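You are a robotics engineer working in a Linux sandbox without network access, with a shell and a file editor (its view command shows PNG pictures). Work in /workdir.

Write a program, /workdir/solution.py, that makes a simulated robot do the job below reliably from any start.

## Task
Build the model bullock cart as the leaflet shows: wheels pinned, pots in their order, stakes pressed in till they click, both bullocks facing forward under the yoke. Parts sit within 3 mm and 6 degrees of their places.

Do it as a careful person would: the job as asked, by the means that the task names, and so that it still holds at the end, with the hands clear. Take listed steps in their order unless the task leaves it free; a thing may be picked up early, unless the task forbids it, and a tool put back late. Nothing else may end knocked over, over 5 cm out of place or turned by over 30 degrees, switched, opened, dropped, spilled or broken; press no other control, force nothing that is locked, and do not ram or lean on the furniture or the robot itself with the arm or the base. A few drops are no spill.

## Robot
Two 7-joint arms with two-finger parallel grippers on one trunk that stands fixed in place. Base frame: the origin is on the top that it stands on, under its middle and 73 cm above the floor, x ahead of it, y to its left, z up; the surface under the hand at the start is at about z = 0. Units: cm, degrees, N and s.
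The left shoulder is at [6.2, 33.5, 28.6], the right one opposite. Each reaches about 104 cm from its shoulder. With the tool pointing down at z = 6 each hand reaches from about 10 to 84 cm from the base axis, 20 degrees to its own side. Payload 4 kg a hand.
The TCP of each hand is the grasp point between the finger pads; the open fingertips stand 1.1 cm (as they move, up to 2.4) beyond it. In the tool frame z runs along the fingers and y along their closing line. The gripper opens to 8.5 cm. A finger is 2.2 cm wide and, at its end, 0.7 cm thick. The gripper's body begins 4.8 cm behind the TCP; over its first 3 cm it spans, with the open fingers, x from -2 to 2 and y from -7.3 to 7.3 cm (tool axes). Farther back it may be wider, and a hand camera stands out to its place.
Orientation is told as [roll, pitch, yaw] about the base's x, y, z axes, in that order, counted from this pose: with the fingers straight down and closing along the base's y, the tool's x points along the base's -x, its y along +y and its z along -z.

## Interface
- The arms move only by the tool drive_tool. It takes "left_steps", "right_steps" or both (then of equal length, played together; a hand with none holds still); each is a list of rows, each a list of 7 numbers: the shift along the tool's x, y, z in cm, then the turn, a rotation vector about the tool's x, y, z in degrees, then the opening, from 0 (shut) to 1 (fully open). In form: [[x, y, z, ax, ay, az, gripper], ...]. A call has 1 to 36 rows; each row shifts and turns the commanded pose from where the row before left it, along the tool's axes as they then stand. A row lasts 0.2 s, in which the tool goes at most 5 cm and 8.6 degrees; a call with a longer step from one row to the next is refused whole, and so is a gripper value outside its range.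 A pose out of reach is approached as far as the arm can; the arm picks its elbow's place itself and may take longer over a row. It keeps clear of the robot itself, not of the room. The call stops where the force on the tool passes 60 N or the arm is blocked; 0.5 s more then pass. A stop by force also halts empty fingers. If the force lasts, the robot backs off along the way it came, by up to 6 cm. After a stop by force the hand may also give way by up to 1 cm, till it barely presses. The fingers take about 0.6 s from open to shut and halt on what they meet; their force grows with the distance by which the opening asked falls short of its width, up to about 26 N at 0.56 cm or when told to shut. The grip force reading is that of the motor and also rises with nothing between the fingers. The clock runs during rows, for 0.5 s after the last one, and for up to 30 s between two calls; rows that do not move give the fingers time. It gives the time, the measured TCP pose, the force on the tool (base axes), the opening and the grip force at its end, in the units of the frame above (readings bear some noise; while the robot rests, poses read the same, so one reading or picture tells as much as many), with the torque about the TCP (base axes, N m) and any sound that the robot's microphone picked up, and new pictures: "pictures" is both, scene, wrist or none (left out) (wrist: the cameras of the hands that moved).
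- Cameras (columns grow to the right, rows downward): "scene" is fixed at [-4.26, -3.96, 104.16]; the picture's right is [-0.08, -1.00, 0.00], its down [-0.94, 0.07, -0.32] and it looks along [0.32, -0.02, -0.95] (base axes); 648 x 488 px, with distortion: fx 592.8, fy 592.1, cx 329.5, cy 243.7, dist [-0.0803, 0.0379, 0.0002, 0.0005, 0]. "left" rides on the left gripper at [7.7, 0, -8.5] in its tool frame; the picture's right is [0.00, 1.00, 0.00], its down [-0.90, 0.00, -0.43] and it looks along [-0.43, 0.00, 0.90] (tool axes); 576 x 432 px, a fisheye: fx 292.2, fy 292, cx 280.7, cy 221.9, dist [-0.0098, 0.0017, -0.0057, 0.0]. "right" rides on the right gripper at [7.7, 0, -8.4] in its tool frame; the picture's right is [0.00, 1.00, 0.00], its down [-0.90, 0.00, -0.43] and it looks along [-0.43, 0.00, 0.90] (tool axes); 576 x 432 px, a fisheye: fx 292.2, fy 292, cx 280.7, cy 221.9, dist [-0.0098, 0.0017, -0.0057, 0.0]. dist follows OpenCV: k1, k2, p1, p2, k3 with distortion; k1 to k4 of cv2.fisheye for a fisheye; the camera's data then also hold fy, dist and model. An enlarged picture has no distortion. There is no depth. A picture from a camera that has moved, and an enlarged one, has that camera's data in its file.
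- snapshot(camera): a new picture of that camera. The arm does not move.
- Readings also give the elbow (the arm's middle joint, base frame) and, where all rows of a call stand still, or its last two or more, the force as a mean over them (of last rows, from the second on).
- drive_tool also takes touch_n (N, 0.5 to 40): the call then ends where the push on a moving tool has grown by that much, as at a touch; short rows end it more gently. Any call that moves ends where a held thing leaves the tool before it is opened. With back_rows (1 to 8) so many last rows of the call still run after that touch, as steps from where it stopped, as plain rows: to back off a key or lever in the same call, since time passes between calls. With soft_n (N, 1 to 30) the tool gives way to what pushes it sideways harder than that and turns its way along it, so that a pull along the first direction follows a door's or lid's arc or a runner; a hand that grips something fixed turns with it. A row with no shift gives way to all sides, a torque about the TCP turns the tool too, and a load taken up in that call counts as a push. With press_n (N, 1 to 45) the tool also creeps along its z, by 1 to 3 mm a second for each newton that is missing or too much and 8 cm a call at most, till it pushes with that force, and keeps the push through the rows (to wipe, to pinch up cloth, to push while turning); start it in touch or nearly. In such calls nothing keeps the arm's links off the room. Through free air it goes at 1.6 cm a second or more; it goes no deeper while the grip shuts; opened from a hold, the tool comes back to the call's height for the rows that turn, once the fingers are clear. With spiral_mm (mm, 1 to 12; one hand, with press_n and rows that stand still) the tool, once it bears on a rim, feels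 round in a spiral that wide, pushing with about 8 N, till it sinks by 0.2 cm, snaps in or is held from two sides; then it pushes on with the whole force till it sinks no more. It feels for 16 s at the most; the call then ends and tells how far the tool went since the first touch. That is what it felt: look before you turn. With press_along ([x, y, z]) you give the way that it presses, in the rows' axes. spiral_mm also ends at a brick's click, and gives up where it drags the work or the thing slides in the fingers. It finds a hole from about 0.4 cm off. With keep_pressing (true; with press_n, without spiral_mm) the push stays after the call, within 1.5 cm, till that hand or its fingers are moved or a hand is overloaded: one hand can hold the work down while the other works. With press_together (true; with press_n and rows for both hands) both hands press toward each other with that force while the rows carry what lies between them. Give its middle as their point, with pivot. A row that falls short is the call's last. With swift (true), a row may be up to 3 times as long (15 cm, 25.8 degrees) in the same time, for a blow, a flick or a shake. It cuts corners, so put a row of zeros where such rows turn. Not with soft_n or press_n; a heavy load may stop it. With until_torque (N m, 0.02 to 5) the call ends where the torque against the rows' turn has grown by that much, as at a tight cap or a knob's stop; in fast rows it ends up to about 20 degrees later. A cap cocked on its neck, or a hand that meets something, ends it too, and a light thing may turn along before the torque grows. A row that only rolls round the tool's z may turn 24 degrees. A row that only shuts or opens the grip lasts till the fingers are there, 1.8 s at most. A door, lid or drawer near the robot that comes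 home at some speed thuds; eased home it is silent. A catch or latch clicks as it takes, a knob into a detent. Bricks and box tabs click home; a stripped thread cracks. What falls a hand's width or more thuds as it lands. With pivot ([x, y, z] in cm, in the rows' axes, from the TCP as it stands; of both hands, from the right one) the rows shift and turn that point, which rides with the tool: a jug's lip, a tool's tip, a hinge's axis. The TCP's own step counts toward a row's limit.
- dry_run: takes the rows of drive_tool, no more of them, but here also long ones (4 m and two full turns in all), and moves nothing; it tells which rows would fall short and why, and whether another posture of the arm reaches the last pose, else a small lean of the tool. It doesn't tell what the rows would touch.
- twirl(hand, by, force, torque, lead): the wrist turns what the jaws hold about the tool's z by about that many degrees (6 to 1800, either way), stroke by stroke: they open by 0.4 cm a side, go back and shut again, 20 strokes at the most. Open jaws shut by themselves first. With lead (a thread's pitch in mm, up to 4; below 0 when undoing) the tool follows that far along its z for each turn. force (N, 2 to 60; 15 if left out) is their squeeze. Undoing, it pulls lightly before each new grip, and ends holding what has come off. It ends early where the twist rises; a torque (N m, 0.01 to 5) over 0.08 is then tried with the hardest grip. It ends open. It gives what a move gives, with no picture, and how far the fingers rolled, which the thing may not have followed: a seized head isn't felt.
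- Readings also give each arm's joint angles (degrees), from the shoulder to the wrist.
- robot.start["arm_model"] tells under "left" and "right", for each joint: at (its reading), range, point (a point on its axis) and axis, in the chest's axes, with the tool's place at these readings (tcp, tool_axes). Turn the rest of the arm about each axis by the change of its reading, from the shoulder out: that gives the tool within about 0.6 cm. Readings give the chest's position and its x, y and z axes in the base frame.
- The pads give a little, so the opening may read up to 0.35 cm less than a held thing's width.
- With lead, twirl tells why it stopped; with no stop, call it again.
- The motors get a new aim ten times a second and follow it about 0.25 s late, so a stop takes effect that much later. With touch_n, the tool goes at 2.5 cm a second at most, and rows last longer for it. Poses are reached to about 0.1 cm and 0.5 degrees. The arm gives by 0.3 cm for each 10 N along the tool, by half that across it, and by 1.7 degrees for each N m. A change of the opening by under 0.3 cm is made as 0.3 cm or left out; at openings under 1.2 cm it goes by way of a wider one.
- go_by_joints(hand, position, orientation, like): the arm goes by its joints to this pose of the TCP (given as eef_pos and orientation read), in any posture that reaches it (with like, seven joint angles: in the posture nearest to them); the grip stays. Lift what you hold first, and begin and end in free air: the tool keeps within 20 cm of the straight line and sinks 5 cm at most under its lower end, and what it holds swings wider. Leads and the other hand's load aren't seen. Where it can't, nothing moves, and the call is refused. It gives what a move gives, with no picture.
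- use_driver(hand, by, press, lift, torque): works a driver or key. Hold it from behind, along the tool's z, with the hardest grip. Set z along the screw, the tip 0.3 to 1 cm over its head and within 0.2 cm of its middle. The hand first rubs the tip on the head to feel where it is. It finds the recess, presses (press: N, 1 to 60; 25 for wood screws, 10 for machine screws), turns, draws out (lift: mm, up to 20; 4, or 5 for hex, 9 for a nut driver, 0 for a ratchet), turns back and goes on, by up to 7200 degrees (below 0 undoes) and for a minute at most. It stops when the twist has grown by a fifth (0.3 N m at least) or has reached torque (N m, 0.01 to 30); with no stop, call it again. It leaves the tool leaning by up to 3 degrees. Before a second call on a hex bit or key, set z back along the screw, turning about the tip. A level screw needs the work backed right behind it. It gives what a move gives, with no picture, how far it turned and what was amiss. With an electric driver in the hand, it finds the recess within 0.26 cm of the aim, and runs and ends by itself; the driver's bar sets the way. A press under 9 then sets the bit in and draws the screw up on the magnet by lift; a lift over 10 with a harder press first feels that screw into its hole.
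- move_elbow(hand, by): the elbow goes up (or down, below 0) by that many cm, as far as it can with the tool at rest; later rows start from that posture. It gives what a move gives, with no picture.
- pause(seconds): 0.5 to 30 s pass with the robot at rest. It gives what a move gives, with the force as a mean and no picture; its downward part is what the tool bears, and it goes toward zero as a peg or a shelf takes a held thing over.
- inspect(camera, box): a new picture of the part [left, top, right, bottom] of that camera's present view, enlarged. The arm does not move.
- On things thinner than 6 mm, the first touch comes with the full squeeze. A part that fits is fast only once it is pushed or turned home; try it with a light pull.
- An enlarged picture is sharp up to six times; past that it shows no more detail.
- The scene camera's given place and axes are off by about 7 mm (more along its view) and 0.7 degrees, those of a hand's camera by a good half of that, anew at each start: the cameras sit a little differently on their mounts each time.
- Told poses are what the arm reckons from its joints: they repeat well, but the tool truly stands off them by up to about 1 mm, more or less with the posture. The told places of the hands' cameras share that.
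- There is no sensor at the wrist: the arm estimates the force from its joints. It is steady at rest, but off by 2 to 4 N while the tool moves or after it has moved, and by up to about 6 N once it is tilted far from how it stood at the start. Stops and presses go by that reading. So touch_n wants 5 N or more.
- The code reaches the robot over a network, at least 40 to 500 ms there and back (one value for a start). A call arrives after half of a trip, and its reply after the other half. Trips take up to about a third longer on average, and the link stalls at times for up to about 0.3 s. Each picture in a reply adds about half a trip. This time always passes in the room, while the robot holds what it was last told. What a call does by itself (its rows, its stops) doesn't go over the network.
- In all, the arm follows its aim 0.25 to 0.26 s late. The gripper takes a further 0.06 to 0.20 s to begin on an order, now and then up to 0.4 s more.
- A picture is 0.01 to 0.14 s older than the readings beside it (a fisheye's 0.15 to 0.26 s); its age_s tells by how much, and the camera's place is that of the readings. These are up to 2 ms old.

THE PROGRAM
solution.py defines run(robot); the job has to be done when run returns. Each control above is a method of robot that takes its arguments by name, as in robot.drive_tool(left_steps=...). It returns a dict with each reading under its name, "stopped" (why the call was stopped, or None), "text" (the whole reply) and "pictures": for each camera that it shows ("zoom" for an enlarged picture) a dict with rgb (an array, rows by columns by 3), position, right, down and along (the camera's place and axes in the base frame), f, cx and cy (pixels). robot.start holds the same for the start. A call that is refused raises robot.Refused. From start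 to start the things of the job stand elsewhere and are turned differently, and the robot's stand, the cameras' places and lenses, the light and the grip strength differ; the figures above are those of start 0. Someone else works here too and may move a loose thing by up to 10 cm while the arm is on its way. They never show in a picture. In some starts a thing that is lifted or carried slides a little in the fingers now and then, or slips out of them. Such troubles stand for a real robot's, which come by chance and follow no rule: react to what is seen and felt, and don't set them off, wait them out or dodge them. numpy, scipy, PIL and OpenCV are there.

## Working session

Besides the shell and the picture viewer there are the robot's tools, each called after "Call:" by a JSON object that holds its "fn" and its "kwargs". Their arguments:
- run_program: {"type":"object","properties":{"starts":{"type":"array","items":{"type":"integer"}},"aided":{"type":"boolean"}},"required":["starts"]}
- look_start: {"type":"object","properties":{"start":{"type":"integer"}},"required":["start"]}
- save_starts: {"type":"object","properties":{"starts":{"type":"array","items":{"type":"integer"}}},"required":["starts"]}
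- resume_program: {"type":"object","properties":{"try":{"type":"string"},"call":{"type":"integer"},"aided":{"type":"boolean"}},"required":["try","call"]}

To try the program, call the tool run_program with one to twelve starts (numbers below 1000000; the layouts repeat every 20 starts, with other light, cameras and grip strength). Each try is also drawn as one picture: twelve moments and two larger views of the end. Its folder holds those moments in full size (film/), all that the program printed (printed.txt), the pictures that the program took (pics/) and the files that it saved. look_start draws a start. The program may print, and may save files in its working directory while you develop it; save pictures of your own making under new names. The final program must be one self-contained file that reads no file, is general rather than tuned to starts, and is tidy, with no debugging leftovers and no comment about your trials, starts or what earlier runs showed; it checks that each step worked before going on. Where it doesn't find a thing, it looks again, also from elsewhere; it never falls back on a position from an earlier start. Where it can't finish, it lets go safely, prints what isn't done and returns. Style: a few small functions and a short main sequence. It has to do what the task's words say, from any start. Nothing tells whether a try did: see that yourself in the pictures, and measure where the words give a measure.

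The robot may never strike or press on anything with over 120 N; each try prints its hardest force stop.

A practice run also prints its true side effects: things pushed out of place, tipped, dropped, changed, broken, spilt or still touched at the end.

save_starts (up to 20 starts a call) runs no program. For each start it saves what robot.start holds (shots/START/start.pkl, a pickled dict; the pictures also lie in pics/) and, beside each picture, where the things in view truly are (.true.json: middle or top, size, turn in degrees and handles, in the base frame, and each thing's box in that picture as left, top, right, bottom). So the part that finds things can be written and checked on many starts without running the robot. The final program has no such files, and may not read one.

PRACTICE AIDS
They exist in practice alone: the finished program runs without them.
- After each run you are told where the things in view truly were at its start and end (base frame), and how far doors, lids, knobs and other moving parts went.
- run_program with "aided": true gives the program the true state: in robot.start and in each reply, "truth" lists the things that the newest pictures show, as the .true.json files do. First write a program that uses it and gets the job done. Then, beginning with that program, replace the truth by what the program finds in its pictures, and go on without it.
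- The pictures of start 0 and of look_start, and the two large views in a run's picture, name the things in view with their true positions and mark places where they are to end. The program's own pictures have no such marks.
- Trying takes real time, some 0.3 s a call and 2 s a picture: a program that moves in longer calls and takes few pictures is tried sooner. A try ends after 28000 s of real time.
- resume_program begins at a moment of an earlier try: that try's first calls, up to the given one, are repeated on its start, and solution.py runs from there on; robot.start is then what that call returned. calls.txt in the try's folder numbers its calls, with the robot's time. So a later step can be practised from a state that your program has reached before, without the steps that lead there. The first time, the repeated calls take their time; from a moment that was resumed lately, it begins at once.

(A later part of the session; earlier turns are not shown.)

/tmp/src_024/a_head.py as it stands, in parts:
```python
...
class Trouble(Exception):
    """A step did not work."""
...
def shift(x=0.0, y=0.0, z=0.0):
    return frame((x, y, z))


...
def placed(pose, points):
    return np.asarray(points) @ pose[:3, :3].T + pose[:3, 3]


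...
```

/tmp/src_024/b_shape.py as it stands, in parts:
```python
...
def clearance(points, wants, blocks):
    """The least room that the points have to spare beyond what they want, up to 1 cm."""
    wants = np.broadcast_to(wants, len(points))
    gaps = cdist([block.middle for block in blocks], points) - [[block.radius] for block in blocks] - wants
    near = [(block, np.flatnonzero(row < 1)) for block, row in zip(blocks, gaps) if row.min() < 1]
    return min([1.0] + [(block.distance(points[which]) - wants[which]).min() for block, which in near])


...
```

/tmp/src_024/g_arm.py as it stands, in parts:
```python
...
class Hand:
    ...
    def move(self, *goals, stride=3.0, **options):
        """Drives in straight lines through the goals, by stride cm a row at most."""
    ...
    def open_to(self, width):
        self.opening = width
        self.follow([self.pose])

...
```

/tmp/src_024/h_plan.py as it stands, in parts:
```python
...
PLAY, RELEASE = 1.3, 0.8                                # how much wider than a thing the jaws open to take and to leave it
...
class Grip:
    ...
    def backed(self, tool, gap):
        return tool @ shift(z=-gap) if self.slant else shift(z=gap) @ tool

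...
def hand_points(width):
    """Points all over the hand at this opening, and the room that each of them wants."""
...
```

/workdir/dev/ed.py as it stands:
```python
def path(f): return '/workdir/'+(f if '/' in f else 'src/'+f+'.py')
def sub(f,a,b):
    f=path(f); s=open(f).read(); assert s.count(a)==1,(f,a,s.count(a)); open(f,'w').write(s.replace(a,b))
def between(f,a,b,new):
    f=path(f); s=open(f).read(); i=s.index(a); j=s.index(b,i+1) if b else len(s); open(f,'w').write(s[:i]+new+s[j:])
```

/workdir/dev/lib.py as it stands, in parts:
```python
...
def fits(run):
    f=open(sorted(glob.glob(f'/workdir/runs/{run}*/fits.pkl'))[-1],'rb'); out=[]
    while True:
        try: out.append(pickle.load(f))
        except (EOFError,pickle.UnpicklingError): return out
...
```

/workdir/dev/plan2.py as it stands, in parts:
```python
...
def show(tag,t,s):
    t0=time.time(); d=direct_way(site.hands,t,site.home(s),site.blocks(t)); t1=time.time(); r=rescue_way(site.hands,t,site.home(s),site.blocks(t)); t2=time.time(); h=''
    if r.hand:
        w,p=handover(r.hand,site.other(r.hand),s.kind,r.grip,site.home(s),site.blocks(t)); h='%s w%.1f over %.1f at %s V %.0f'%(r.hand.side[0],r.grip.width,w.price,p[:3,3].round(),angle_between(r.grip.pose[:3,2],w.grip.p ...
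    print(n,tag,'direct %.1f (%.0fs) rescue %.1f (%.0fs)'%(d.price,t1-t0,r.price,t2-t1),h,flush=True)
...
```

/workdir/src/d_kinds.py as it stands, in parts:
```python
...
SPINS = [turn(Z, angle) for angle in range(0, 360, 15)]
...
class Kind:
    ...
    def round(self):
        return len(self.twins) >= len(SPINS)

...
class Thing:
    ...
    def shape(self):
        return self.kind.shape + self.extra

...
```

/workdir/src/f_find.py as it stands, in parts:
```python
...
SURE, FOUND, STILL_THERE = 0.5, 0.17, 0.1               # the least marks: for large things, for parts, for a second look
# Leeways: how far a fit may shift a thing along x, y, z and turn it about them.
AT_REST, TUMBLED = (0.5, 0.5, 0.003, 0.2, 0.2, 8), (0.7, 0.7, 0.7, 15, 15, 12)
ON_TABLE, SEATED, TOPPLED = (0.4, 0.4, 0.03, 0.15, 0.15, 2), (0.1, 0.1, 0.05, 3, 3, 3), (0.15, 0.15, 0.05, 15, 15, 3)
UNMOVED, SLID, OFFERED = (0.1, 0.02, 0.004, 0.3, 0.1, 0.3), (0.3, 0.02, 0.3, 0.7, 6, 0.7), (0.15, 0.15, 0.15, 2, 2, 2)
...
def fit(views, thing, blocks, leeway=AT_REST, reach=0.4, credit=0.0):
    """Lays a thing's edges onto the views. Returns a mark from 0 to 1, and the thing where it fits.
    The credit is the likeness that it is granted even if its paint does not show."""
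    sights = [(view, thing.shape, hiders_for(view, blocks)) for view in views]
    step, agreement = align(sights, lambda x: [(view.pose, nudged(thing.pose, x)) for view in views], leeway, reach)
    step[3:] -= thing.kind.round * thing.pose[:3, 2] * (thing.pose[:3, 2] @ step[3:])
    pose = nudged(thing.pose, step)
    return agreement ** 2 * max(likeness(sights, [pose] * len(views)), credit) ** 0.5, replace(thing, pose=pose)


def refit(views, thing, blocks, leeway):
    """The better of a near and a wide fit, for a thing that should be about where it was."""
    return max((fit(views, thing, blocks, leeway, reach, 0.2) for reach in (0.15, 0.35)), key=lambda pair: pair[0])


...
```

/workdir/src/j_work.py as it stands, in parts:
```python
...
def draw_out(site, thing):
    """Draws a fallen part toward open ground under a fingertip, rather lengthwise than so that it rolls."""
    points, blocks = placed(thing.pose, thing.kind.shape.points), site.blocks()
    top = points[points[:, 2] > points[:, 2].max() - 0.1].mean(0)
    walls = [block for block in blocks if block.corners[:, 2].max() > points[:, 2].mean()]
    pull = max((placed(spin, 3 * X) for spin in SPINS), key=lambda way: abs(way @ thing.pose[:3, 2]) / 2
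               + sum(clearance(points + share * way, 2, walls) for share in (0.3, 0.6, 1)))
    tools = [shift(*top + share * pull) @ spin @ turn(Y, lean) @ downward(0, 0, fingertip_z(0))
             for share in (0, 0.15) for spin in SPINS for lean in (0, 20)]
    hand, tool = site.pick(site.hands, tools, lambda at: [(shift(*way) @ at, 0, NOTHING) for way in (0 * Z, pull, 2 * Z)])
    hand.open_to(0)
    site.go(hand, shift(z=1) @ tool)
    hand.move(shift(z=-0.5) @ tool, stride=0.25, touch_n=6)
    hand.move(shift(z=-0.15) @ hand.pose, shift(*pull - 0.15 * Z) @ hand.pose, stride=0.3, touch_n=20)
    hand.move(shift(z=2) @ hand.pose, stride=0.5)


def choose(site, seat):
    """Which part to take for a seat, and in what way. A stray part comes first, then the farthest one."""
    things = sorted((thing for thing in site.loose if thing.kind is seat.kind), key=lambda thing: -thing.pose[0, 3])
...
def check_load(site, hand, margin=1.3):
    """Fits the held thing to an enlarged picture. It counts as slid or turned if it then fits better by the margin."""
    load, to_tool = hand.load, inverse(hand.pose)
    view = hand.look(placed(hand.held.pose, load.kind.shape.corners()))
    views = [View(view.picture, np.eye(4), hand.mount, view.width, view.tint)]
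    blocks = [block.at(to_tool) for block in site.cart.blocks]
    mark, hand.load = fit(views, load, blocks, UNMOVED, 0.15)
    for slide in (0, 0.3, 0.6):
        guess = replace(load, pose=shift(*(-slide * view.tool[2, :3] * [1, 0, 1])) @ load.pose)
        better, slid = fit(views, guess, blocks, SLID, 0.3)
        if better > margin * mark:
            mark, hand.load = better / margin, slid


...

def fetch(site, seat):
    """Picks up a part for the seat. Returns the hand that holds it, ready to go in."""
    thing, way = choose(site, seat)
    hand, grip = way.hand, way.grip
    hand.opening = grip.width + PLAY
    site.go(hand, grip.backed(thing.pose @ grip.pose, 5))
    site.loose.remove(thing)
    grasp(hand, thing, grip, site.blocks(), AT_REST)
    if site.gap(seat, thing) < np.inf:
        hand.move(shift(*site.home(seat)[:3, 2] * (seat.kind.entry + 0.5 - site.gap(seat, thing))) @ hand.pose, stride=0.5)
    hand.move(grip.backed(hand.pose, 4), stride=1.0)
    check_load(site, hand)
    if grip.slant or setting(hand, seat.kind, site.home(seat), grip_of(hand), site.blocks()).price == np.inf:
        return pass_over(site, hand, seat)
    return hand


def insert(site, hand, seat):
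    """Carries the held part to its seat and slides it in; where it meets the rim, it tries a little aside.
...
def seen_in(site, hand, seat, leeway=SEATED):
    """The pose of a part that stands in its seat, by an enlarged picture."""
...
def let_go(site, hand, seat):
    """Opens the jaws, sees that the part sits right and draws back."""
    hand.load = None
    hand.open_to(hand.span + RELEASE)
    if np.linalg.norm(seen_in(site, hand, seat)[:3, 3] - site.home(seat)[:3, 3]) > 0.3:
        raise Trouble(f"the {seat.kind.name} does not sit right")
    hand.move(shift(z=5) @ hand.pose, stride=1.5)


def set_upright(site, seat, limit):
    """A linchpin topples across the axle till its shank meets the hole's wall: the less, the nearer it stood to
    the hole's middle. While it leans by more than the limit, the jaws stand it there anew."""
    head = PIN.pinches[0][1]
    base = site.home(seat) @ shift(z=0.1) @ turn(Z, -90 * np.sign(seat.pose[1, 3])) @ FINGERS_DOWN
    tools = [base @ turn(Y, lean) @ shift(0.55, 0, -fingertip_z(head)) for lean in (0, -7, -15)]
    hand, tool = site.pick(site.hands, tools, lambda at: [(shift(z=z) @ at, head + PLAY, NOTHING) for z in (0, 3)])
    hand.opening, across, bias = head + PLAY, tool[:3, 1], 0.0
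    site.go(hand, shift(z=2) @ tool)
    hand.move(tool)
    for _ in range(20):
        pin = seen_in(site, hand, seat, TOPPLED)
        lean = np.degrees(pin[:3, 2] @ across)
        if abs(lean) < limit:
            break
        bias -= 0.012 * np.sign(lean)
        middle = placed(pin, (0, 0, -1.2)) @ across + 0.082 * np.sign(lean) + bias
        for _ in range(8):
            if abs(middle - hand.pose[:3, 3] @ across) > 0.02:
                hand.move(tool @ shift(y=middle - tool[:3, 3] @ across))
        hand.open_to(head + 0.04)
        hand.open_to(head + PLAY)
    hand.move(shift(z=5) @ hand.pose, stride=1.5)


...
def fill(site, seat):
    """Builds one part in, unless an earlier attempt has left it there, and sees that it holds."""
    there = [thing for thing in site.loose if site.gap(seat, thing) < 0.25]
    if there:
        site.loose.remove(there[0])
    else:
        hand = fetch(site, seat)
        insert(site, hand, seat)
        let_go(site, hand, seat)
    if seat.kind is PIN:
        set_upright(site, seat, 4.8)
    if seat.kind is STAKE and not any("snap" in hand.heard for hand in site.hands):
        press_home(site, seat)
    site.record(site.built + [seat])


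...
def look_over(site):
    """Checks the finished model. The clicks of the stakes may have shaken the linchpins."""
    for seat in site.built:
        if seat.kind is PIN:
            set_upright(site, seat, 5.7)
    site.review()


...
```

```bash
cd /workdir; cat src/b_shape.py src/d_kinds.py; cat dev/wrap.py dev/mk.py
```

```text
# ---------------------------------------------------------------- shapes

# Each paint's hue, its tolerance (degrees) and its least strength, measured from the colour of bare wood.
HUES = {"red": (-10, 18, 0.35), "pink": (28, 12, 0.3), "purple": (74, 16, 0.3), "blue": (120, 16, 0.35),
        "teal": (171, 13, 0.3), "green": (-155, 18, 0.25), "yellow": (-77, 14, 0.33), "orange": (-44, 13, 0.33),
        "white": (130, 45, 0.08)}
PAINTS = ["plain", *HUES]


class Shape:
    """A rigid thing: points on its edges to match in pictures, and convex blocks that stand for its bulk."""

    def __init__(self, edges=np.zeros((0, 14)), blocks=()):
        self.edges, self.blocks = edges, list(blocks)
        self.points, self.tangents, self.side_a, self.side_b = (edges[:, i:i + 3] for i in (0, 3, 6, 9))
        self.paints, self.weights = edges[:, 12].astype(int), edges[:, 13]

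    def __add__(self, other):
        return Shape(np.vstack([self.edges, other.edges]), self.blocks + other.blocks)

    def at(self, pose):
        directions = (self.edges[:, 3:12].reshape(-1, 3) @ pose[:3, :3].T).reshape(-1, 9)
        edges = np.hstack([placed(pose, self.points), directions, self.edges[:, 12:]])
        return Shape(edges, [block.at(pose) for block in self.blocks])

    def plain(self, weight):
        """The same shape without its paint, and with edges that count so much."""
        return Shape(self.edges * np.r_[np.ones(12), 0, weight], self.blocks)

    def bulk(self):
        return Shape(blocks=self.blocks)

    def corners(self):
        return np.vstack([block.corners for block in self.blocks])

    def coat(self, count=50):
        """Points just under the painted surface, each with its paint and weight."""
        painted = np.flatnonzero(self.paints)
        odds = self.weights[painted] / self.weights[painted].sum()
        picks = painted[np.searchsorted(np.cumsum(odds), (np.arange(count) + 0.5) / count)]
        points = self.points[picks] - 0.25 * unit(self.side_a[picks] + self.side_b[picks])
        return np.c_[points, self.paints[picks], np.full(count, 1 / count)]


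class Block:
    """A convex solid."""

    def __init__(self, corners, planes=None):
        self.corners = np.asarray(corners, float)
        self.planes = np.unique(ConvexHull(self.corners).equations.round(4), axis=0) if planes is None else planes
        self.middle = (self.corners.min(0) + self.corners.max(0)) / 2
        self.radius = np.linalg.norm(self.corners - self.middle, axis=1).max()

    def at(self, pose):
        return Block(placed(pose, self.corners), self.planes @ inverse(pose))

    def slimmed(self, by):
        """The block with its sides drawn in."""
        return Block(self.corners, self.planes + np.outer(1 - np.abs(self.planes[:, 2]), [0, 0, 0, by]))

    def distance(self, points):
        """About how far the points lie outside; below zero inside."""
        return (points @ self.planes[:, :3].T + self.planes[:, 3]).max(1)

    def hides(self, points, eye):
        at_points = points @ self.planes[:, :3].T + self.planes[:, 3] + 0.02
        at_eye = self.planes[:, :3] @ eye + self.planes[:, 3] + 0.02
        crossing = at_points / np.where(np.abs(at_points - at_eye) < 1e-9, 1e-9, at_points - at_eye)
        enters = np.where(at_points > at_eye, crossing, 0).max(1)
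        leaves = np.where(at_points <= at_eye, crossing, 1).min(1)
        return np.maximum(enters, 0) < np.minimum(leaves, 1)


def clearance(points, wants, blocks):
    """The least room that the points have to spare beyond what they want, up to 1 cm."""
    wants = np.broadcast_to(wants, len(points))
    gaps = cdist([block.middle for block in blocks], points) - [[block.radius] for block in blocks] - wants
    near = [(block, np.flatnonzero(row < 1)) for block, row in zip(blocks, gaps) if row.min() < 1]
    return min([1.0] + [(block.distance(points[which]) - wants[which]).min() for block, which in near])


def inside(points, blocks):
    return np.any([np.zeros(len(points), bool)] + [block.distance(points) < 0 for block in blocks], axis=0)


def together(shapes):
    return sum(shapes, Shape())


def mesh_edges(vertices, faces, paint, weight, spacing):
    """Points along every edge that two faces share, with the normals of both."""
    sides = {}
    for face in faces:
        ring = vertices[list(face)]
        normal = unit(np.cross(ring, np.roll(ring, -1, 0)).sum(0))
        for pair in zip(face, face[1:] + face[:1]):
            sides.setdefault(tuple(sorted(pair)), []).append(normal)
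    rows = []
    for (i, j), normals in sides.items():
        along = vertices[j] - vertices[i]
        length = np.linalg.norm(along)
        if len(normals) == 2 and length > 1e-6:
            count = int(length / spacing + 0.713) or 1
            share = weight * min(length / count / spacing, 1.0)
            for k in range(count):
                point = vertices[i] + along * (k + 0.5) / count
                rows.append(np.r_[point, along / length, normals[0], normals[1], PAINTS.index(paint), share])
    return np.array(rows)


def bands(rings, size):
    """Faces between successive rings of vertices."""
    return [(r * size + i, r * size + (i + 1) % size, (r + 1) * size + (i + 1) % size, (r + 1) * size + i)
            for r in range(rings - 1) for i in range(size)]


def circle(radius, z, sides):
    angles = np.arange(sides) * 2 * np.pi / sides
    return np.c_[radius * np.cos(angles), radius * np.sin(angles), np.full(sides, z)]


def column(radius, low, high):
    return Block(np.vstack([circle(radius, z, 12) for z in (low, high)]))


def lathe(profile, paint, cores=(), weight=1.0, sides=24, spacing=0.2):
    """A body of revolution about z. The (radius, z) profile has the material on its left;
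    each core (first, last) names a stretch of it that is convex."""
    vertices = np.vstack([circle(r, z, sides) for r, z in profile])
    blocks = [Block(np.vstack([circle(r, z, 12) for r, z in profile[a:b + 1]])) for a, b in cores]
    return Shape(mesh_edges(vertices, bands(len(profile), sides), paint, weight, spacing), blocks)


def prism(outline, low, high, paint, cores=None, weight=1.0, spacing=0.3):
    """An anticlockwise (x, y) outline drawn out along z; each core lists corners that span a convex piece."""
    n = len(outline)
    vertices = np.array([(x, y, z) for z in (low, high) for x, y in outline], float)
    faces = bands(2, n) + [tuple(range(n - 1, -1, -1)), tuple(range(n, 2 * n))]
    blocks = [Block(vertices[[i + k for i in core for k in (0, n)]]) for core in cores or [range(n)]]
    return Shape(mesh_edges(vertices, faces, paint, weight, spacing), blocks)


def box(xs, ys, zs, paint="plain", **style):
    return prism([(xs[0], ys[0]), (xs[1], ys[0]), (xs[1], ys[1]), (xs[0], ys[1])], *zs, paint, **style)


def hole(x, y, z, radius, paint="plain", **style):
    """The mouth of a hole in a face that looks up."""
    return lathe([(radius + 0.1, z), (radius, z), (radius + 0.1, z - 0.01)], paint, **style).at(shift(x, y))


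def peg(x, y, low, high, radius, paint="plain", **style):
    profile = [(radius, low), (radius, high - 0.3), (radius / 2, high), (0, high)]
    return lathe(profile, paint, [(0, 3)], sides=16, **style).at(shift(x, y))


# ---------------------------------------------------------------- kinds of things

SUPPORTS = (TRAY_Z, 0.0, BOARD_Z, DECK_Z)
SPINS = [turn(Z, angle) for angle in range(0, 360, 15)]


@dataclass(eq=False)
class Kind:
    """What all things of one sort share."""
    name: str
    shape: Shape
    stored: np.ndarray                                  # how it stands at first, but for its place and heading
    fallen: list = field(default_factory=list)          # the other ways in which it can lie
    rack: Shape = Shape()                               # what holds it while it stands so
    twins: list = field(default_factory=lambda: [np.eye(4)])        # turns that leave it looking the same
    pinches: list = field(default_factory=list)         # where the pads may hold it while it goes into its seat
    rescues: list = field(default_factory=list)         # where else, to lift it when it has fallen
    entry: float = 0.0                                  # how far it slides into its seat
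    coat: np.ndarray = None

    def __post_init__(self):
        self.coat = self.shape.coat() if self.coat is None else self.coat

    @property
    def round(self):
        return len(self.twins) >= len(SPINS)

    def rests(self):
        """One such thing in each of the ways in which it may be found, the first one as it is stored."""
        lowest = [placed(pose, self.shape.points)[:, 2].min() for pose in self.fallen]
        return [Thing(self, self.stored, self.rack)] + [Thing(self, shift(z=z - low) @ pose) for z in SUPPORTS
                                                        for pose, low in zip(self.fallen, lowest)]


@dataclass(eq=False)
class Thing:
    kind: Kind
    pose: np.ndarray
    extra: Shape = Shape()                              # bulk that goes with it: its rack, or what is built on it
    stray: bool = False                                 # whether it has left the place where it was stored

    @property
    def shape(self):
        return self.kind.shape + self.extra

    @property
    def blocks(self):
        return [block.at(self.pose) for block in self.shape.blocks]

    @property
    def coat(self):
        """The points of its coat that lie open, where they are now."""
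        coat = self.kind.coat[~inside(self.kind.coat[:, :3], self.extra.blocks)]
        return np.c_[placed(self.pose, coat[:, :3]), coat[:, 3], coat[:, 4] / coat[:, 4].clip(0).sum()]


def pattern(paint, painted, bare):
    """A coat made of points that show the paint and points that do not."""
    return np.array([(*point, PAINTS.index(paint), sign / len(painted))
                     for points, sign in ((painted, 1), (bare, -1)) for point in points])


def pinch(width, x=0.0, z=0.0, roll=0.0):
    """A place for the pads (its z is the way in, its y the closing line), and the thing's width there."""
    return shift(x, 0, z) @ turn(X, roll) @ FINGERS_DOWN, width


def bar_kind(name, length, holes, paint, pinch_xs):
    twins = [shift(z=0.5) @ turn(Z, a) @ turn(X, b) @ shift(z=-0.5) for a in (0, 180) for b in (0, 180)]
    rescues = [pinch(width, x, 0.5, roll) for x in (3, 0, length / 2 - 0.8) for width, roll in ((1.0, 90), (1.4, 0))]
    return Kind(name, bar_shape(length, holes, paint), shift(z=TRAY_Z), [np.eye(4), turn(X, 90)], twins=twins,
                pinches=[pinch(1.4, x, 0.9) for x in pinch_xs], rescues=rescues, entry=1.3 if len(holes) > 1 else 1.6)


def pot_kind(paint):
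    return Kind(paint + " pot", pot_shape(paint), shift(z=TRAY_Z), [np.eye(4), turn(Y, 77), turn(Y, 101), turn(Y, 180)],
                twins=SPINS, pinches=[pinch(2.5, z=4.75)], rescues=[pinch(3.5, z=2.2), pinch(2.5, z=0.2)], entry=0.8)


def cart_kind():
    green = [(x, 0, POLE_Z) for x in np.arange(8, 19, 0.5)] + [(x, y, 8.3) for x in WELL_XS for y in (-0.6, 0, 0.6)]
    bare = [(x, 0, DECK_Z) for x in (-6.8, -2.3, 2.3, 6.4, 6.8)] + [(x, 0, POLE_Z) for x in (19.8, 20.2, 20.6)]
    return Kind("cart", cart_shape(), np.eye(4), coat=pattern("green", green, bare))


def leaflet_kind():
    sheet = box((0.7, 30.5), (-21, 21), (-0.3, 0), spacing=0.6).at(LEAFLET_SLOPE)
    margins = [(1.2, y, 0) for y in np.linspace(-20, 20, 16)] + [(x, y, 0) for x in (3, 6, 9) for y in (-20, 20)]
    beside = [(x, y, 0) for x in (0.5, 2, 4) for y in (-22.5, 22.5)] + [(-1.2, y, 0) for y in np.linspace(-20, 20, 16)]
    return Kind("leaflet", sheet + Shape(blocks=[Block([*sheet.corners(), (18, -21, 0), (18, 21, 0)])]), np.eye(4),
                coat=pattern("white", placed(LEAFLET_SLOPE, margins), beside))


LEAFLET_SLOPE = turn(Y, -60)
LEAFLET = leaflet_kind()
CART = cart_kind()
TRAY = Kind("tray", tray_shape(), np.eye(4), coat=np.zeros((0, 5)))
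WHEEL = Kind("wheel", wheel_shape(), shift(z=5.1) @ turn(X, 90), [turn(X, 10), turn(X, 90)],
             box((-4, 4), (-5.1, -2.2), (-1.2, 1.2)).bulk(), SPINS + [spin @ turn(X, 180) for spin in SPINS],
             [(shift(x=4.1) @ turn(Y, -90) @ turn(Z, 90), 1.0)], [pinch(2.2, z=0.9)], 4.1)
PIN = Kind("linchpin", pin_shape(), shift(z=2.4), [turn(Y, 90), turn(Y, 180)],
           box((-1.1, 1.1), (-1.1, 1.1), (-2.4, 0)).bulk(), SPINS, [pinch(1.19, z=0.9)],
           [pinch(0.4, z=-1.3), pinch(2.8, z=-0.2, roll=90)], 1.6)
STAKE = Kind("stake", stake_shape(), shift(z=1.5), [turn(Y, 90)], box((-1.2, 1.2), (-1.2, 1.2), (-1.5, 0)).bulk(),
             SPINS, [pinch(1.19, z=2.3)],
             [pinch(1.19, z=0.2), pinch(1.19, z=1.0), pinch(5.3, z=1.95, roll=90), pinch(0.55, z=4.6)], 0.7)
POTS = {paint: pot_kind(paint) for paint in ("orange", "purple", "teal")}
RAIL = bar_kind("rail", 14.4, STAKE_XS, "blue", (2.3, 6.4))
YOKE = bar_kind("yoke", 11.6, [0], "red", [0])
BULLOCK = Kind("bullock", bullock_shape(), shift(z=TRAY_Z),
               [turn(X, 90), turn(X, -90)] + [turn(Y, pitch) for pitch in (0, 52, 197, 270)],
               pinches=[pinch(2.0, x, z) for x, z in ((-0.6, 5.7), (2.4, 6.2), (4.3, 5.7))],
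               rescues=[pinch(3.35, -0.3, 4.65, 90), pinch(3.35, -0.3, 4.65, -90), pinch(2.0, -0.6, 4.7)], entry=1.1)
KIT = {WHEEL: 2, BULLOCK: 2, RAIL: 2, YOKE: 1, **dict.fromkeys(POTS.values(), 1), STAKE: 6, PIN: 2}


# ---- development wrapper (not part of the final program)
import pickle as _pk, time as _time, traceback as _tb
np.set_printoptions(precision=2, suppress=True, linewidth=200)
class _Spy:
    def __init__(s, robot):
        s._r = robot; s.start = robot.start; s.Refused = robot.Refused; s.n = 0; s.ids = {}; s.truth = robot.start.get('truth')
        s.f = open('replies.pkl', 'wb'); _pk.dump(dict(robot.start), s.f)
    def __getattr__(s, name):
        def call(**a):
            r = getattr(s._r, name)(**a); s.n += 1
            _pk.dump((name, a, dict(r)), s.f); s.f.flush()
            if r.get('truth'): s.truth = r['truth']
            for p in (r.get('pictures') or {}).values(): s.ids[id(p)] = s.n
            side = 'left' if 'left_steps' in a else 'right' if 'right_steps' in a else a.get('hand') or a.get('camera')
            heard = [l for l in r['text'].splitlines() if l.startswith('heard')]
            if name == 'drive_tool':
                o = {k: v for k, v in a.items() if not k.endswith('steps')}
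                _log(f"   #{s.n} {side[0]} {len(a[side+'_steps'])}r", o or '', np.array(r[side+'_eef_pos']), np.array(r[side+'_orientation']), 'F', np.array(r[side+'_ft_force']), 'w', r[side+'_width'], (r['stopped'] or '')[:60], *heard)
            else: _log(f"   #{s.n} {name} {side}", r.get('stopped') or '', *heard)
            return r
        return call
_LOG = []
def _log(*a):
    if not _LOG: _LOG.append(open('log.txt', 'w'))
    print(*a, file=_LOG[0], flush=True)
def _wrap(name, show):
    f = globals()[name]
    def g(*a, **k):
        r = f(*a, **k); show(r, *a, **k); return r
    globals()[name] = g
_FITS = []
def _show_fit(r, views, thing, blocks, *a, **k):
    if _QUIET: return
    _log(f"  fit {thing.kind.name} mark {r[0]:.2f} at", r[1].pose[:3, 3], 'step', step_between(thing.pose, r[1].pose))
    if not _FITS: _FITS.append(open('fits.pkl', 'wb'))
    _pk.dump(dict(call=_SPY[0].n, kind=thing.kind.name, views=[(_SPY[0].ids.get(id(v.picture)), v.tool, v.pose, v.width, v.tint) for v in views], before=thing.pose, after=r[1].pose, mark=r[0],
                  extra=[b.corners for b in thing.extra.blocks], blocks=[np.float32(b.corners) for b in blocks], args=a), _FITS[0]); _FITS[0].flush()
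_wrap('fit', _show_fit)
_QUIET = []
_CFG = globals().get('_CFG', {})
_fit1 = fit
_MARKS = []
def fit(*a, **k):
    r = _fit1(*a, **k); _MARKS.append((round(float(r[0]), 2), r[1].pose[:3, 3].round(1).tolist())); return r
_find0 = Survey.find
def _find(self, rest, count, *a, **k):
    _QUIET.append(1); t = _time.time(); _MARKS.clear(); r = _find0(self, rest, count, *a, **k); _QUIET.pop()
    _log('  stock', rest.kind.name, 'got', [(x.pose[:3, 3].round(1).tolist(), x.pose[:3, 2].round(2).tolist()) for x in r][:2], 'marks', [m for m, _ in sorted(_MARKS, reverse=True)[:8]], '%.1fs' % (_time.time() - t)); return r
Survey.find = _find
_stray0 = Survey.find_stray
def _stray(self, kind, blocks):
    _QUIET.append(1); t = _time.time(); _MARKS.clear(); x, n = _stray0(self, kind, blocks); _QUIET.pop()
    _log('  find', kind.name, 'got', [(x.pose[:3, 3].round(1).tolist(), x.pose[:3, 2].round(2).tolist(), n)] if x else [], 'marks', [m for m, _ in sorted(_MARKS[:60], reverse=True)[:8]], '%.1fs' % (_time.time() - t)); return x, n
Survey.find_stray = _stray
def _timed(name, show):
    f = globals()[name]
    def g(*a, **k):
        t = _time.time(); r = f(*a, **k); _log('  ' + name, show(r), '%.1fs' % (_time.time() - t)); return r
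    globals()[name] = g
_way = lambda w: '%.2f %s w%.2f' % (w.price, w.hand.side[0], w.grip.width) if w.hand else 'none'
_timed('direct_way', _way); _timed('rescue_way', _way); _timed('handover', lambda r: _way(r[0]) + ' %s' % (r[1][:3, 3] if r[1] is not None else '')); _timed('read_pot_order', str)
_SEATS, _NOW = [], {}
_KINDS = {k.name: k for k in KIT}
def _save(site, tag):
    s = dict(tag=tag, call=_SPY[0].n + _CFG.get('offset', 0), hands=[(h.mount, h.tint, h.opening, h.span, None, h.mishaps, h.load and (h.load.kind.name, h.load.pose)) for h in site.hands],
             busy=site.busy and site.busy.side, cart=site.cart.pose, leaflet=site.leaflet.pose, fixed=[b.corners for b in site.fixed],
             loose=[(t.kind.name, t.pose, bool(t.extra.blocks), t.stray) for t in site.loose], built=[_SEATS.index(x) for x in site.built], unsure=site.unsure, lost_at=site.lost_at,
             arm_model=_SPY[0].start['arm_model'], lens={k: {**v, 'rgb': v['rgb'].shape} for k, v in _SPY[0].start['pictures'].items()})
    with open('states.pkl', 'ab') as f: _pk.dump(s, f)
def _restore(robot, s):
    robot.start = dict(robot.start); robot.start['arm_model'] = s['arm_model']
    robot.start['pictures'] = {k: {**v, 'rgb': np.zeros(v['rgb'], np.uint8)} for k, v in s['lens'].items()}
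    site = Site(robot)
    for h, v in zip(site.hands, s['hands']):
        h.mount, h.tint, h.opening, h.span, _, h.mishaps, load = v
        h.load = load and Thing(_KINDS[load[0]], load[1])
        if h.side == s['busy']: site.busy = h
    site.cart, site.leaflet, site.fixed = Thing(CART, s['cart']), Thing(LEAFLET, s['leaflet']), [Block(c) for c in s['fixed']]
    site.loose = [Thing(_KINDS[n], p, _KINDS[n].rack if r else Shape(), *st) for n, p, r, *st in s['loose']]
    for h in site.hands: h.border = site.middle[1]; h.goal = h.pose
    seats = seats_for(('orange', 'purple', 'teal')); _SEATS[:] = seats
    site.record([seats[i] for i in s['built']]); site.unsure, site.lost_at = s['unsure'], s['lost_at']
    return site, seats
class _Stop(Exception): pass
_fill0 = fill
def fill(site, seat):
    i = _SEATS.index(seat)
    if i > _CFG.get('stop', 99): raise _Stop('stopped before seat %d' % i)
    _NOW['seat'] = i; _save(site, 'fill %d' % i)
    _log('== fill', i, seat.kind.name, seat.pose[:3, 3], 'call', _SPY[0].n)
    try: return _fill0(site, seat)
    except Trouble as e:
        _log('!! trouble', i, e, 'call', _SPY[0].n, [f.name for f in _tb.extract_tb(e.__traceback__)][2:6]); raise
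_free0 = free_hands
def free_hands(site):
    if site.unsure: _save(site, 'free')
    _log('== free', 'call', _SPY[0].n); return _free0(site)
_build0 = build
def build(site, seats):
    _SEATS[:] = seats
    while True:
        try: return _build0(site, [seats[i] for i in _CFG['only']] if 'only' in _CFG else _SEATS if not _CFG.get('skip') else [s for s in seats if s not in _NOW.get('skipped', [])])
        except Trouble as e:
            if not _CFG.get('skip') or len(_NOW.get('skipped', [])) > 3: raise
            _log('!! SKIPPED', _NOW['seat'], e); site.unsure = True
            _NOW.setdefault('skipped', []).extend(s for s in seats if s.kind is seats[_NOW['seat']].kind and s not in site.built)
_up0 = set_upright
def set_upright(site, seat, limit): return _up0(site, seat, _CFG.get('limit', limit))
_hover0 = Site.hover
def _hover(self, hand, goal):
    i = _NOW.get('seat')
    if hand.load and i in _CFG.get('drops', ()) and i not in _NOW.setdefault('dropped', []):
        _NOW['dropped'].append(i)
        if 'rng' not in _NOW: _NOW['rng'] = np.random.default_rng(int(abs(self.cart.pose[0, 3]) * 1000) + _CFG.get('seed', 0))
        path = route(hand, goal, self.blocks() + self.other(hand).blocks, 4); hand.move(path[0])
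        k = int(_NOW['rng'].uniform(0.0, 1.0) * len(path)); fine = [nudged(a, step_between(a, b) * f) for a, b in zip([hand.pose] + path, path) for n in [int(max(np.linalg.norm(step_between(a, b)[:3]) / 3, np.linalg.norm(step_between(a, b)[3:]) / 7.5)) + 1] for f in np.arange(1, n + 1) / n]; poses = (fine + [path[-1]] * 3)[:k + 3][:36]
        rows = [[*map(float, step_between(np.eye(4), inverse(a) @ b)), 0.0 if j < len(poses) - 3 else (hand.span + 1.2) / 8.5] for j, (a, b) in enumerate(zip([hand.pose] + poses, poses))]
        _log('!! test drop', i, k, len(path)); hand.order('drive_tool', **{hand.side + '_steps': rows}); hand.open_to(0)
    return _hover0(self, hand, goal)
Site.hover = _hover
_run0, _SPY = run, []
def print(*a, file=None, **k):
    import builtins
    if file is None: _log('>>', *a)
    if file is not None or not str(a[0]).startswith('Trying') or not _CFG.get('drops'): builtins.print(*a, file=file, **k)
def run(robot):
    _SPY[:] = [_Spy(robot)]
    try:
        if 'state' in _CFG:
            site, seats = _restore(_SPY[0], _CFG['state']); build(site, seats); free_hands(site)
        else: _run0(_SPY[0])
    except Exception:
        _log(_tb.format_exc()); print(_tb.format_exc().splitlines()[-1])
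    _SPY[0].snapshot(camera='scene')
# usage: mk.py [key=value ...] [from=run:tag[:index]]   builds a dev solution.py
import sys,pickle,base64,glob,subprocess
cfg={}
def states(run):
    f=open(sorted(glob.glob(f'/workdir/runs/{run}*/states.pkl'))[-1],'rb'); out=[]
    while True:
        try: out.append(pickle.load(f))
        except EOFError: return out
for a in sys.argv[1:]:
    k,v=a.split('=',1)
    if k=='from':
        run,call=v.split(':'); s=[s for s in states(run) if str(s['call'])==call or s['tag']==call.replace('_',' ')][0]
        cfg['state']=s; cfg['offset']=s['call']; print('resume',run,s['tag'],'call',s['call'])
    else: cfg[k]=eval(v)
open('/tmp/cfg.py','w').write('\n\nimport pickle as _p, base64 as _b\n_CFG = _p.loads(_b.b64decode(%r))\n'%base64.b64encode(pickle.dumps(cfg)))
subprocess.run(['/workdir/build.sh','/tmp/cfg.py','/workdir/dev/wrap.py'])
```

```bash
cd /workdir; cat > /tmp/e.py <<'EOF'
import sys; sys.path.insert(0,'/workdir/dev')
from ed import *
sub('j_work','''    """Opens the jaws, sees that the part sits right and draws back."""
    hand.load = None
''','''    """Stops pushing, opens the jaws, sees that the part sits right and draws back."""
    hand.move(hand.pose)
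    hand.load = None
''')
sub('f_find','''# Leeways:''','''CREDIT = 0.2                                            # the likeness granted to a known thing whose paint is hidden
# Leeways:''')
sub('f_find','''    """Lays a thing's edges onto the views. Returns a mark from 0 to 1, and the thing where it fits.
    The credit is the likeness that it is granted even if its paint does not show."""''','''    """Lays a thing's edges onto the views. Returns a mark from 0 to 1, and the thing where it fits."""''')
sub('f_find','leeway, reach, 0.2) for','leeway, reach, CREDIT) for')
sub('j_work','fit(views, load, blocks, UNMOVED, 0.15)','fit(views, load, blocks, UNMOVED, 0.15, CREDIT)')
sub('j_work','fit(views, guess, blocks, SLID, 0.3)','fit(views, guess, blocks, SLID, 0.3, CREDIT)')
sub('j_work','''def fetch(site, seat):''','''def way_out(site, hand, grip):
    """The sideways step after which a thing that was taken from under something can be lifted without catching."""
    points = np.vstack([placed(hand.load.pose, hand.load.kind.shape.points[::3]), hand_points(round(hand.width, 1))[0]])
    blocks = site.blocks()

    def merit(step):
        tools = [grip.backed(shift(*step) @ hand.pose, gap) for gap in (0.3, 1, 2, 3, 4)]
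        room = clearance(np.vstack([placed(tool, points) for tool in tools]), 0, blocks)
        return min(room, 0) - 0.08 * np.linalg.norm(step)

    return max((placed(spin, length * X) for length in (0, 1, 2, 3) for spin in SPINS[::2]), key=merit)


def fetch(site, seat):''')
sub('j_work','''stride=0.5)
    hand.move(grip.backed(hand.pose, 4), stride=1.0)
''','''stride=0.5)
    elif thing.stray:
        hand.move(shift(*way_out(site, hand, grip) + 0.2 * Z) @ hand.pose, stride=0.4, touch_n=12)
    hand.move(grip.backed(hand.pose, 4), stride=1.0)
''')
sub('j_work','''    for _ in range(20):
        pin = seen_in(site, hand, seat, TOPPLED)
        lean = np.degrees(pin[:3, 2] @ across)
        if abs(lean) < limit:
            break
''','''    for allowed in np.linspace(limit, MOST_LEAN, 30):
        pin = seen_in(site, hand, seat, TOPPLED)
        lean = np.degrees(pin[:3, 2] @ across)
        if abs(lean) < allowed:
            hand.move(shift(z=5) @ hand.pose, stride=1.5)
            return
''')
sub('j_work','''        hand.open_to(head + PLAY)
    hand.move(shift(z=5) @ hand.pose, stride=1.5)
''','''        hand.open_to(head + PLAY)
    raise Trouble("the linchpin does not stand upright")
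''')
sub('j_work','set_upright(site, seat, 4.8)','set_upright(site, seat, GOOD_LEAN)')
sub('j_work','set_upright(site, seat, 5.7)','set_upright(site, seat, MOST_LEAN)')
sub('j_work','''@dataclass(eq=False)
class Seat:''','''GOOD_LEAN, MOST_LEAN = 4.8, 5.7                         # of a linchpin


@dataclass(eq=False)
class Seat:''')
EOF
python3 /tmp/e.py; ./build.sh; cat src/e_view.py; cat dev/replay.py; cat dev/lib.py
```

```text
1721 solution.py


# ---------------------------------------------------------------- pictures

class View:
    """One picture from a hand's camera, with the tool's pose and the jaws' width at that moment."""

    def __init__(self, picture, tool, mount, width=0.0, tint=np.ones(3)):
        self.picture, self.tool, self.width, self.tint = picture, tool, width, tint
        self.pose = tool @ mount
        self.rgb = picture["rgb"]
        self.focal = np.array([picture["f"], picture.get("fy", picture["f"])])
        self.centre = np.array([picture["cx"], picture["cy"]])
        self.bend = np.asarray(picture["dist"], float) if picture.get("model") == "fisheye" else None
        self.size = np.array(self.rgb.shape[1::-1])

    @cached_property
    def paints(self):
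        """For each paint, how surely each pixel shows it; in place of "plain", whether the pixel shows anything."""
        shades = cv2.GaussianBlur(np.float32(self.rgb), (0, 0), 0.8) / np.float32(self.tint) + 0.05
        chroma = np.log(shades[..., 0] / shades[..., 1]) + 1j * np.log(shades[..., 2] / shades[..., 1])
        hue, strength, lit = np.angle(chroma, deg=True), np.abs(chroma), np.clip(shades.max(2) / 0.15 - 1.7, 0, 1)
        maps = [lit * np.clip(2 - np.abs((hue - middle + 180) % 360 - 180) / tolerance * 1.4, 0, 1)
                * np.clip(strength / least * 1.5 - 1, 0, 1) for middle, tolerance, least in HUES.values()]
        return np.float16([lit, *maps])

    def pixels(self, points):
        """Where points given in the camera's own frame appear."""
        if self.bend is None:
            return points[..., :2] / np.maximum(points[..., 2:], 1e-3) * self.focal + self.centre
        off_axis = np.maximum(np.hypot(points[..., 0], points[..., 1]), 1e-9)
        angle = np.minimum(np.arctan2(off_axis, points[..., 2]), 1.5)
        bent = angle * np.polyval([*self.bend[::-1], 1], angle ** 2)
        return points[..., :2] * (bent / off_axis)[..., None] * self.focal + self.centre

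    def project(self, points):
        return self.pixels(placed(inverse(self.pose), points))

    def rays(self, pixels):
        flat = (np.asarray(pixels, float).reshape(-1, 2) - self.centre) / self.focal
        if self.bend is not None:
            flat = cv2.fisheye.undistortPoints(flat[:, None], np.eye(3), self.bend)[:, 0]
        return unit(np.c_[flat, np.ones(len(flat))]) @ self.pose[:3, :3].T

    def on_level(self, pixels, z):
        """The points at height z that the pixels show."""
        rays, eye = self.rays(pixels), self.pose[:3, 3]
        return eye + rays * (z - eye[2]) / np.minimum(rays[:, 2:], -1e-3)

    def shows(self, pixels, margin=3):
        inside = ((pixels > margin) & (pixels < self.size - 1 - margin)).all(-1)
        return inside if self.bend is None else inside & (np.linalg.norm(pixels - self.centre, axis=-1) < 305)


def sample(image, pixels, border=cv2.BORDER_REPLICATE):
    """The image between its pixels; pixels has the shape (rows, columns, 2)."""
    return cv2.remap(np.float32(image), np.float32(pixels), None, cv2.INTER_LINEAR, borderMode=border)


def hidden(points, eye, blocks):
    result = np.zeros(len(points), bool)
    sight = unit(points - eye)
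    for block in blocks:
        offset = block.middle - eye
        near = np.flatnonzero(~result & (offset @ offset - (sight @ offset) ** 2 < block.radius ** 2))
        if len(near):
            result[near] = block.hides(points[near], eye)
    return result


class Outline:
    """The edge points of a shape that a view shows, with their pixels and the pixel directions across them."""

    def __init__(self, view, shape, pose, hiders=()):
        to_camera = inverse(view.pose) @ pose
        eye = inverse(to_camera)[:3, 3]
        sight = unit(eye - shape.points)
        facing_a, facing_b = (shape.side_a * sight).sum(1), (shape.side_b * sight).sum(1)
        rim = facing_a * facing_b < 0
        crease = (np.minimum(facing_a, facing_b) > 0.15) & ((shape.side_a * shape.side_b).sum(1) < 0.6)
        keep = np.flatnonzero((rim | crease) & (np.abs((shape.tangents * sight).sum(1)) < 0.93))
        keep = keep[view.shows(view.pixels(placed(to_camera, shape.points[keep])))]
        outward = unit(shape.side_a[keep] + shape.side_b[keep])
        lifted = shape.points[keep] + 0.04 * outward
        own, covered = hidden(lifted, eye, shape.blocks), hidden(placed(pose, lifted), view.pose[:3, 3], hiders)
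        self.covered = shape.weights[keep] @ (covered & ~own & rim[keep] & (shape.paints[keep] > 0))
        keep, lifted = keep[~own & ~covered], lifted[~own & ~covered]
        self.view, self.points, self.rim = view, shape.points[keep], rim[keep]
        self.paints, self.weights = shape.paints[keep], shape.weights[keep]
        local = placed(to_camera, self.points)
        self.pixels = view.pixels(local)
        self.along = unit(view.pixels(local + 0.02 * shape.tangents[keep] @ to_camera[:3, :3].T) - self.pixels)
        self.across = self.along[:, ::-1] * [1, -1]
        inward = ((view.pixels(placed(to_camera, lifted)) - self.pixels) * self.across).sum(1) < 0
        self.across[inward] *= -1
        self.scale = view.focal[0] / np.linalg.norm(local, axis=1)

    def find_edges(self, reach):
        """For each point, the four clearest picture edges within reach (cm): their offsets (pixels) and clarity."""
        span = int(np.clip(reach * np.median(self.scale), 3, 40)) + 3
        offsets = np.arange(-span, span + 0.1, 0.5)
        line = self.pixels[:, None] + offsets[:, None] * self.across[:, None]
        colours = sum(sample(self.view.rgb, line + k * self.along[:, None]) for k in (-1.2, 0, 1.2)) / 3
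        slope = np.linalg.norm(gaussian_filter1d(colours, 1.6, axis=1, order=1), axis=2) * 2
        before, here, after = slope[:, :-2], slope[:, 1:-1], slope[:, 2:]
        peaks = np.where((here >= before) & (here > after), here, 0)
        best = np.argsort(-peaks, axis=1)[:, :4]
        before, here, after, peaks = (np.take_along_axis(a, best, 1) for a in (before, here, after, peaks))
        self.found = offsets[1:-1][best] + 0.25 * (before - after) / np.minimum(before - 2 * here + after, -1e-6)
        self.clarity = peaks ** 2 / (peaks ** 2 + 6.0 ** 2 + (0.4 * peaks[:, :1]) ** 2)

    def contrast(self):
        """For each point of the painted silhouette, how well its paint fills the inside and stops at the edge."""
        chosen = np.flatnonzero(self.rim & (self.paints > 0))
        step = self.across[chosen] * np.maximum(0.2 * self.scale[chosen, None], 2)
        columns, rows = np.clip(self.pixels[chosen] + [-step, step], 0, self.view.size - 1).round().astype(int).T
        inside, outside = self.view.paints[self.paints[chosen, None], rows, columns].T
        return inside * (1 - 0.7 * outside), self.weights[chosen]

    def offsets(self, to_camera):
        """How far the points move across their edges when the shape stands at to_camera instead."""
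        return ((self.view.pixels(placed(to_camera, self.points)) - self.pixels) * self.across).sum(1)

    def pull(self, offsets, slack):
        """The gap to the likeliest picture edge for each point, and how far it can be trusted."""
        gaps = self.found - offsets[:, None]
        width = np.hypot(slack * self.scale, 0.6)[:, None]
        likely = self.clarity * np.exp(-0.5 * (gaps / width) ** 2)
        best = likely.argmax(1)[:, None]
        return np.take_along_axis(gaps, best, 1)[:, 0], np.take_along_axis(likely, best, 1)[:, 0]


def align(sights, relate, leeway, reach=0.25):
    """Finds the numbers x, each within about its leeway of zero, that lay shapes onto their pictures' edges.

    sights lists (view, shape, hiders); relate(x) gives for each the poses (of the camera, of the shape).
    Returns x and the share of edge points that agree."""
    leeway = np.asarray(leeway, float)
    x, agreement = np.zeros(len(leeway)), 0.0
    probes = np.vstack([np.zeros(len(x)), 1e-3 * np.eye(len(x))])
    for slack in (reach, reach / 2, min(reach / 4, 0.06), 0.025):
        outlines, used = [], []
        for k, ((view, shape, hiders), (camera, pose)) in enumerate(zip(sights, relate(x))):
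            outline = Outline(view, shape, view.pose @ inverse(camera) @ pose, hiders)
            if len(outline.points) > 3:
                outline.find_edges(2 * slack)
                outlines.append(outline)
                used.append(k)
        if not outlines:
            return x, 0.0
        moves = np.array([np.concatenate([o.offsets(inverse(pairs[k][0]) @ pairs[k][1]) for o, k in zip(outlines, used)])
                          for pairs in map(relate, x + probes)])
        slopes, start = (moves[1:] - moves[0]).T / 1e-3, x
        weights = np.concatenate([o.weights for o in outlines])
        noise = np.concatenate([np.hypot(0.04 * o.scale, 0.8) for o in outlines])
        ends = np.cumsum([len(o.points) for o in outlines])[:-1]
        for width in slack * np.array([1, 1, 0.8, 0.8, 0.6, 0.6]):
            pulls = [o.pull(part, width) for o, part in zip(outlines, np.split(slopes @ (x - start), ends))]
            gaps, trust = (np.concatenate(column) for column in zip(*pulls))
            weighted = slopes.T * (weights * trust / noise ** 2)
            information = weighted @ slopes + np.diag(leeway ** -2)
            x = x + np.linalg.solve(information, weighted @ gaps - x / leeway ** 2)
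        agreement = weights @ np.minimum(trust / 0.4, 1) / weights.sum()
    return x, agreement
# replays a run's recorded replies through the present source (as long as the calls match): time and memory
import resource,sys,pickle,glob,time
src=''.join(open(f).read() for f in sorted(glob.glob('/workdir/src/[a-z]_*.py'))); exec(compile(src,'src','exec'))
class Done(Exception): pass
class Rb:
    class Refused(Exception): pass
    def __init__(s,run,last): s.f=open(sorted(glob.glob(f'/workdir/runs/{run}*/replies.pkl'))[-1],'rb'); s.start=pickle.load(s.f); s.n=0; s.last=last; s.t=0
    def __getattr__(s,name):
        def call(**a):
            n,b,r=pickle.load(s.f); s.n+=1
            if time.process_time()-s.t>4: print(s.n,rss())
            s.t=time.process_time()
            if n!=name or s.n>s.last: print('end at',s.n,n,name,rss()); raise Done
            return r
        return call
print(rss())
try: run(Rb(sys.argv[1],int(sys.argv[2])))
except Done: pass
import sys,glob,pickle,time,json
sys.path.insert(0,'/workdir'); sys.path.insert(0,'/workdir/dev')
src=''.join(open(f).read() for f in sorted(glob.glob('/workdir/src/[a-z]_*.py')))
exec(compile(src,'src','exec'))
from mos import mosaic
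np.set_printoptions(precision=2,suppress=True,linewidth=170)
def bgr(v): return cv2.cvtColor(np.clip(v.rgb,0,255).astype(np.uint8),cv2.COLOR_RGB2BGR)
def rot(i): return cv2.rotate(i,cv2.ROTATE_180)
def survey_log(n):
    f=sorted(glob.glob(f'/workdir/runs/00[789]_start{n}/log.pkl'))[-1]
    return pickle.load(open(f,'rb'))
def view_of(e,mount=MOUNT): return View(e['pic'],e['tool'],mount,e['width'])
def draw(v,shape,pose,im=None,k=2,col=(0,255,0),hiders=()):
    if im is None: im=cv2.resize(bgr(v),None,fx=k,fy=k,interpolation=cv2.INTER_CUBIC)
    o=Outline(v,shape,pose,hiders)
    for p in o.pixels: cv2.circle(im,tuple(np.round(((p+0.5)*k-0.5)*8).astype(int)),6,col,-1,cv2.LINE_AA,3)
    return im
SH=dict(cart=cart_shape(),wheel=wheel_shape(),pin=pin_shape(),stake=stake_shape(),rail=bar_shape(14.4,(-6,0,6),'blue'),yoke=bar_shape(11.6,(0,),'red'),bullock=bullock_shape(),**{c+' pot':pot_shape(c) for c in('orange','purple','teal')})
def truth_parts(truth):
    out=[];seen=set()
    for t in truth:
        key=(t['name'],tuple(np.round(t['centre'],0)))
        if key in seen: continue
        seen.add(key)
        n=t['name']; P=shift(*t['centre'])@turn(Z,t['yaw'])
        if n=='cart body': out.append(('cart',shift(*t['centre'][:2],0.04)@turn(Z,t['yaw'])@shift(-8.5)))
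        elif n=='cart wheel': out.append(('wheel',P@turn(X,90)))
        elif n=='brass linchpin': out.append(('pin',P@shift(z=0.2)))
        elif n=='side rail': out.append(('rail',P@shift(z=-0.5)))
        elif n=='red yoke': out.append(('yoke',P@turn(Z,90)@shift(z=-0.5)))
        elif n=='toy bullock': out.append(('bullock',P@shift(-1.9,0,-4.5)))
        elif n.endswith('pot'): out.append((n,P@shift(z=-2.5)))
        elif n=='yellow stake': out.append(('stake',P@shift(z=-2.0)))
    st=sorted([p for k,p in out if k=='stake'],key=lambda p:p[0,3])
    if len(st)==3:
        d=unit(st[2][:3,3]-st[0][:3,3])*4.4
        out+=[('stake',shift(*(d*k))@st[2]) for k in(1,2,3)]
    return out
def mounts():
    return pickle.load(open('/workdir/dev/mounts.pkl','rb'))

KIND={'cart':CART,'wheel':WHEEL,'pin':PIN,'stake':STAKE,'rail':RAIL,'yoke':YOKE,'bullock':BULLOCK,**{c+' pot':POTS[c] for c in POTS}}
def views_of(n,tags,nominal=False):
    L=survey_log(n); M=mounts(); out=[]
    for t in tags:
        s=L[t]['side']; o=L['overL' if s=='left' else 'overR']
        tint=np.median(np.float32(o['pic']['rgb'][30:230,130:450]).reshape(-1,3),0)
        out.append(View(L[t]['pic'],L[t]['tool'],MOUNT if nominal else M[n,s],L[t]['width'],tint))
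    return out
def err(kind,P,T):
    e=[step_between(T@s,P) for s in kind.twins]
    e=min(e,key=lambda e:np.linalg.norm(e[3:])+10*np.linalg.norm(e[:3]))
    if len(kind.twins)>=24: e[3:]-=T[:3,2]*(e[3:]@T[:3,2])
    return e
def old_view(r,tag):
    L=pickle.load(open(f'/workdir/runs/{r}_start0/log.pkl','rb')); e=[e for e in L if e['tag']==tag][0]; s=e['hand']
    rd=e['read']; tool=frame(rd[s+'_eef_pos'],Rotation.from_euler('xyz',rd[s+'_orientation'],degrees=True).as_matrix())@FINGERS_DOWN
    o=survey_log(0)['overL' if s=='left' else 'overR']
    return View(e['pic'],tool,mounts()[0,s],rd[s+'_width'],np.median(np.float32(o['pic']['rgb'][30:230,130:450]).reshape(-1,3),0))
def replies(run):
    f=open(sorted(glob.glob(f'/workdir/runs/{run}*/replies.pkl'))[-1],'rb'); out=[('start',{},pickle.load(f))]
    while True:
        try: n,a,r=pickle.load(f)
        except (EOFError,pickle.UnpicklingError): return out
        out.append((n,a,{**{k:v for k,v in out[-1][2].items() if k.startswith(('left_','right_'))},**r}))
def tool_of(r,s): return frame(r[s+'_eef_pos'],Rotation.from_euler('xyz',r[s+'_orientation'],degrees=True).as_matrix())@FINGERS_DOWN
def fits(run):
    f=open(sorted(glob.glob(f'/workdir/runs/{run}*/fits.pkl'))[-1],'rb'); out=[]
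    while True:
        try: out.append(pickle.load(f))
        except (EOFError,pickle.UnpicklingError): return out
BYNAME={k.name:k for k in [CART,LEAFLET,*KIT]}
def fit_views(R,F):
    return [View(list(R[i][2]['pictures'].values())[0],tool,inverse(tool)@pose,w,tint) for i,tool,pose,w,tint in F['views']]
def fit_blocks(F): return [Block(c) for c in F['blocks']]
def fit_thing(F,key='before'): return Thing(BYNAME[F['kind']],F[key],Shape(blocks=[Block(c) for c in F['extra']]))
class Rb: pass
def load_state(run,tag):
    f=open(sorted(glob.glob(f'/workdir/runs/{run}*/states.pkl'))[-1],'rb')
    while True:
        s=pickle.load(f)
        if s['tag']==tag or s['call']==tag: return s
def site_at(run,tag):
    s=load_state(run,tag); rb=Rb(); rb.start=pickle.load(open(sorted(glob.glob(f'/workdir/runs/{run}*/replies.pkl'))[-1],'rb')); rb.start['arm_model']=s['arm_model']; site=Site(rb)
    site.cart=Thing(CART,s['cart']); site.leaflet=Thing(LEAFLET,s['leaflet']); site.fixed=[Block(c) for c in s['fixed']]
    site.loose=[Thing(BYNAME[n],p,BYNAME[n].rack if r else Shape(),*st) for n,p,r,*st in s['loose']]
    for h in site.hands: h.border=site.middle[1]
    seats=seats_for(('orange','purple','teal')); site.record([seats[i] for i in s['built']])
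    return site,seats
```

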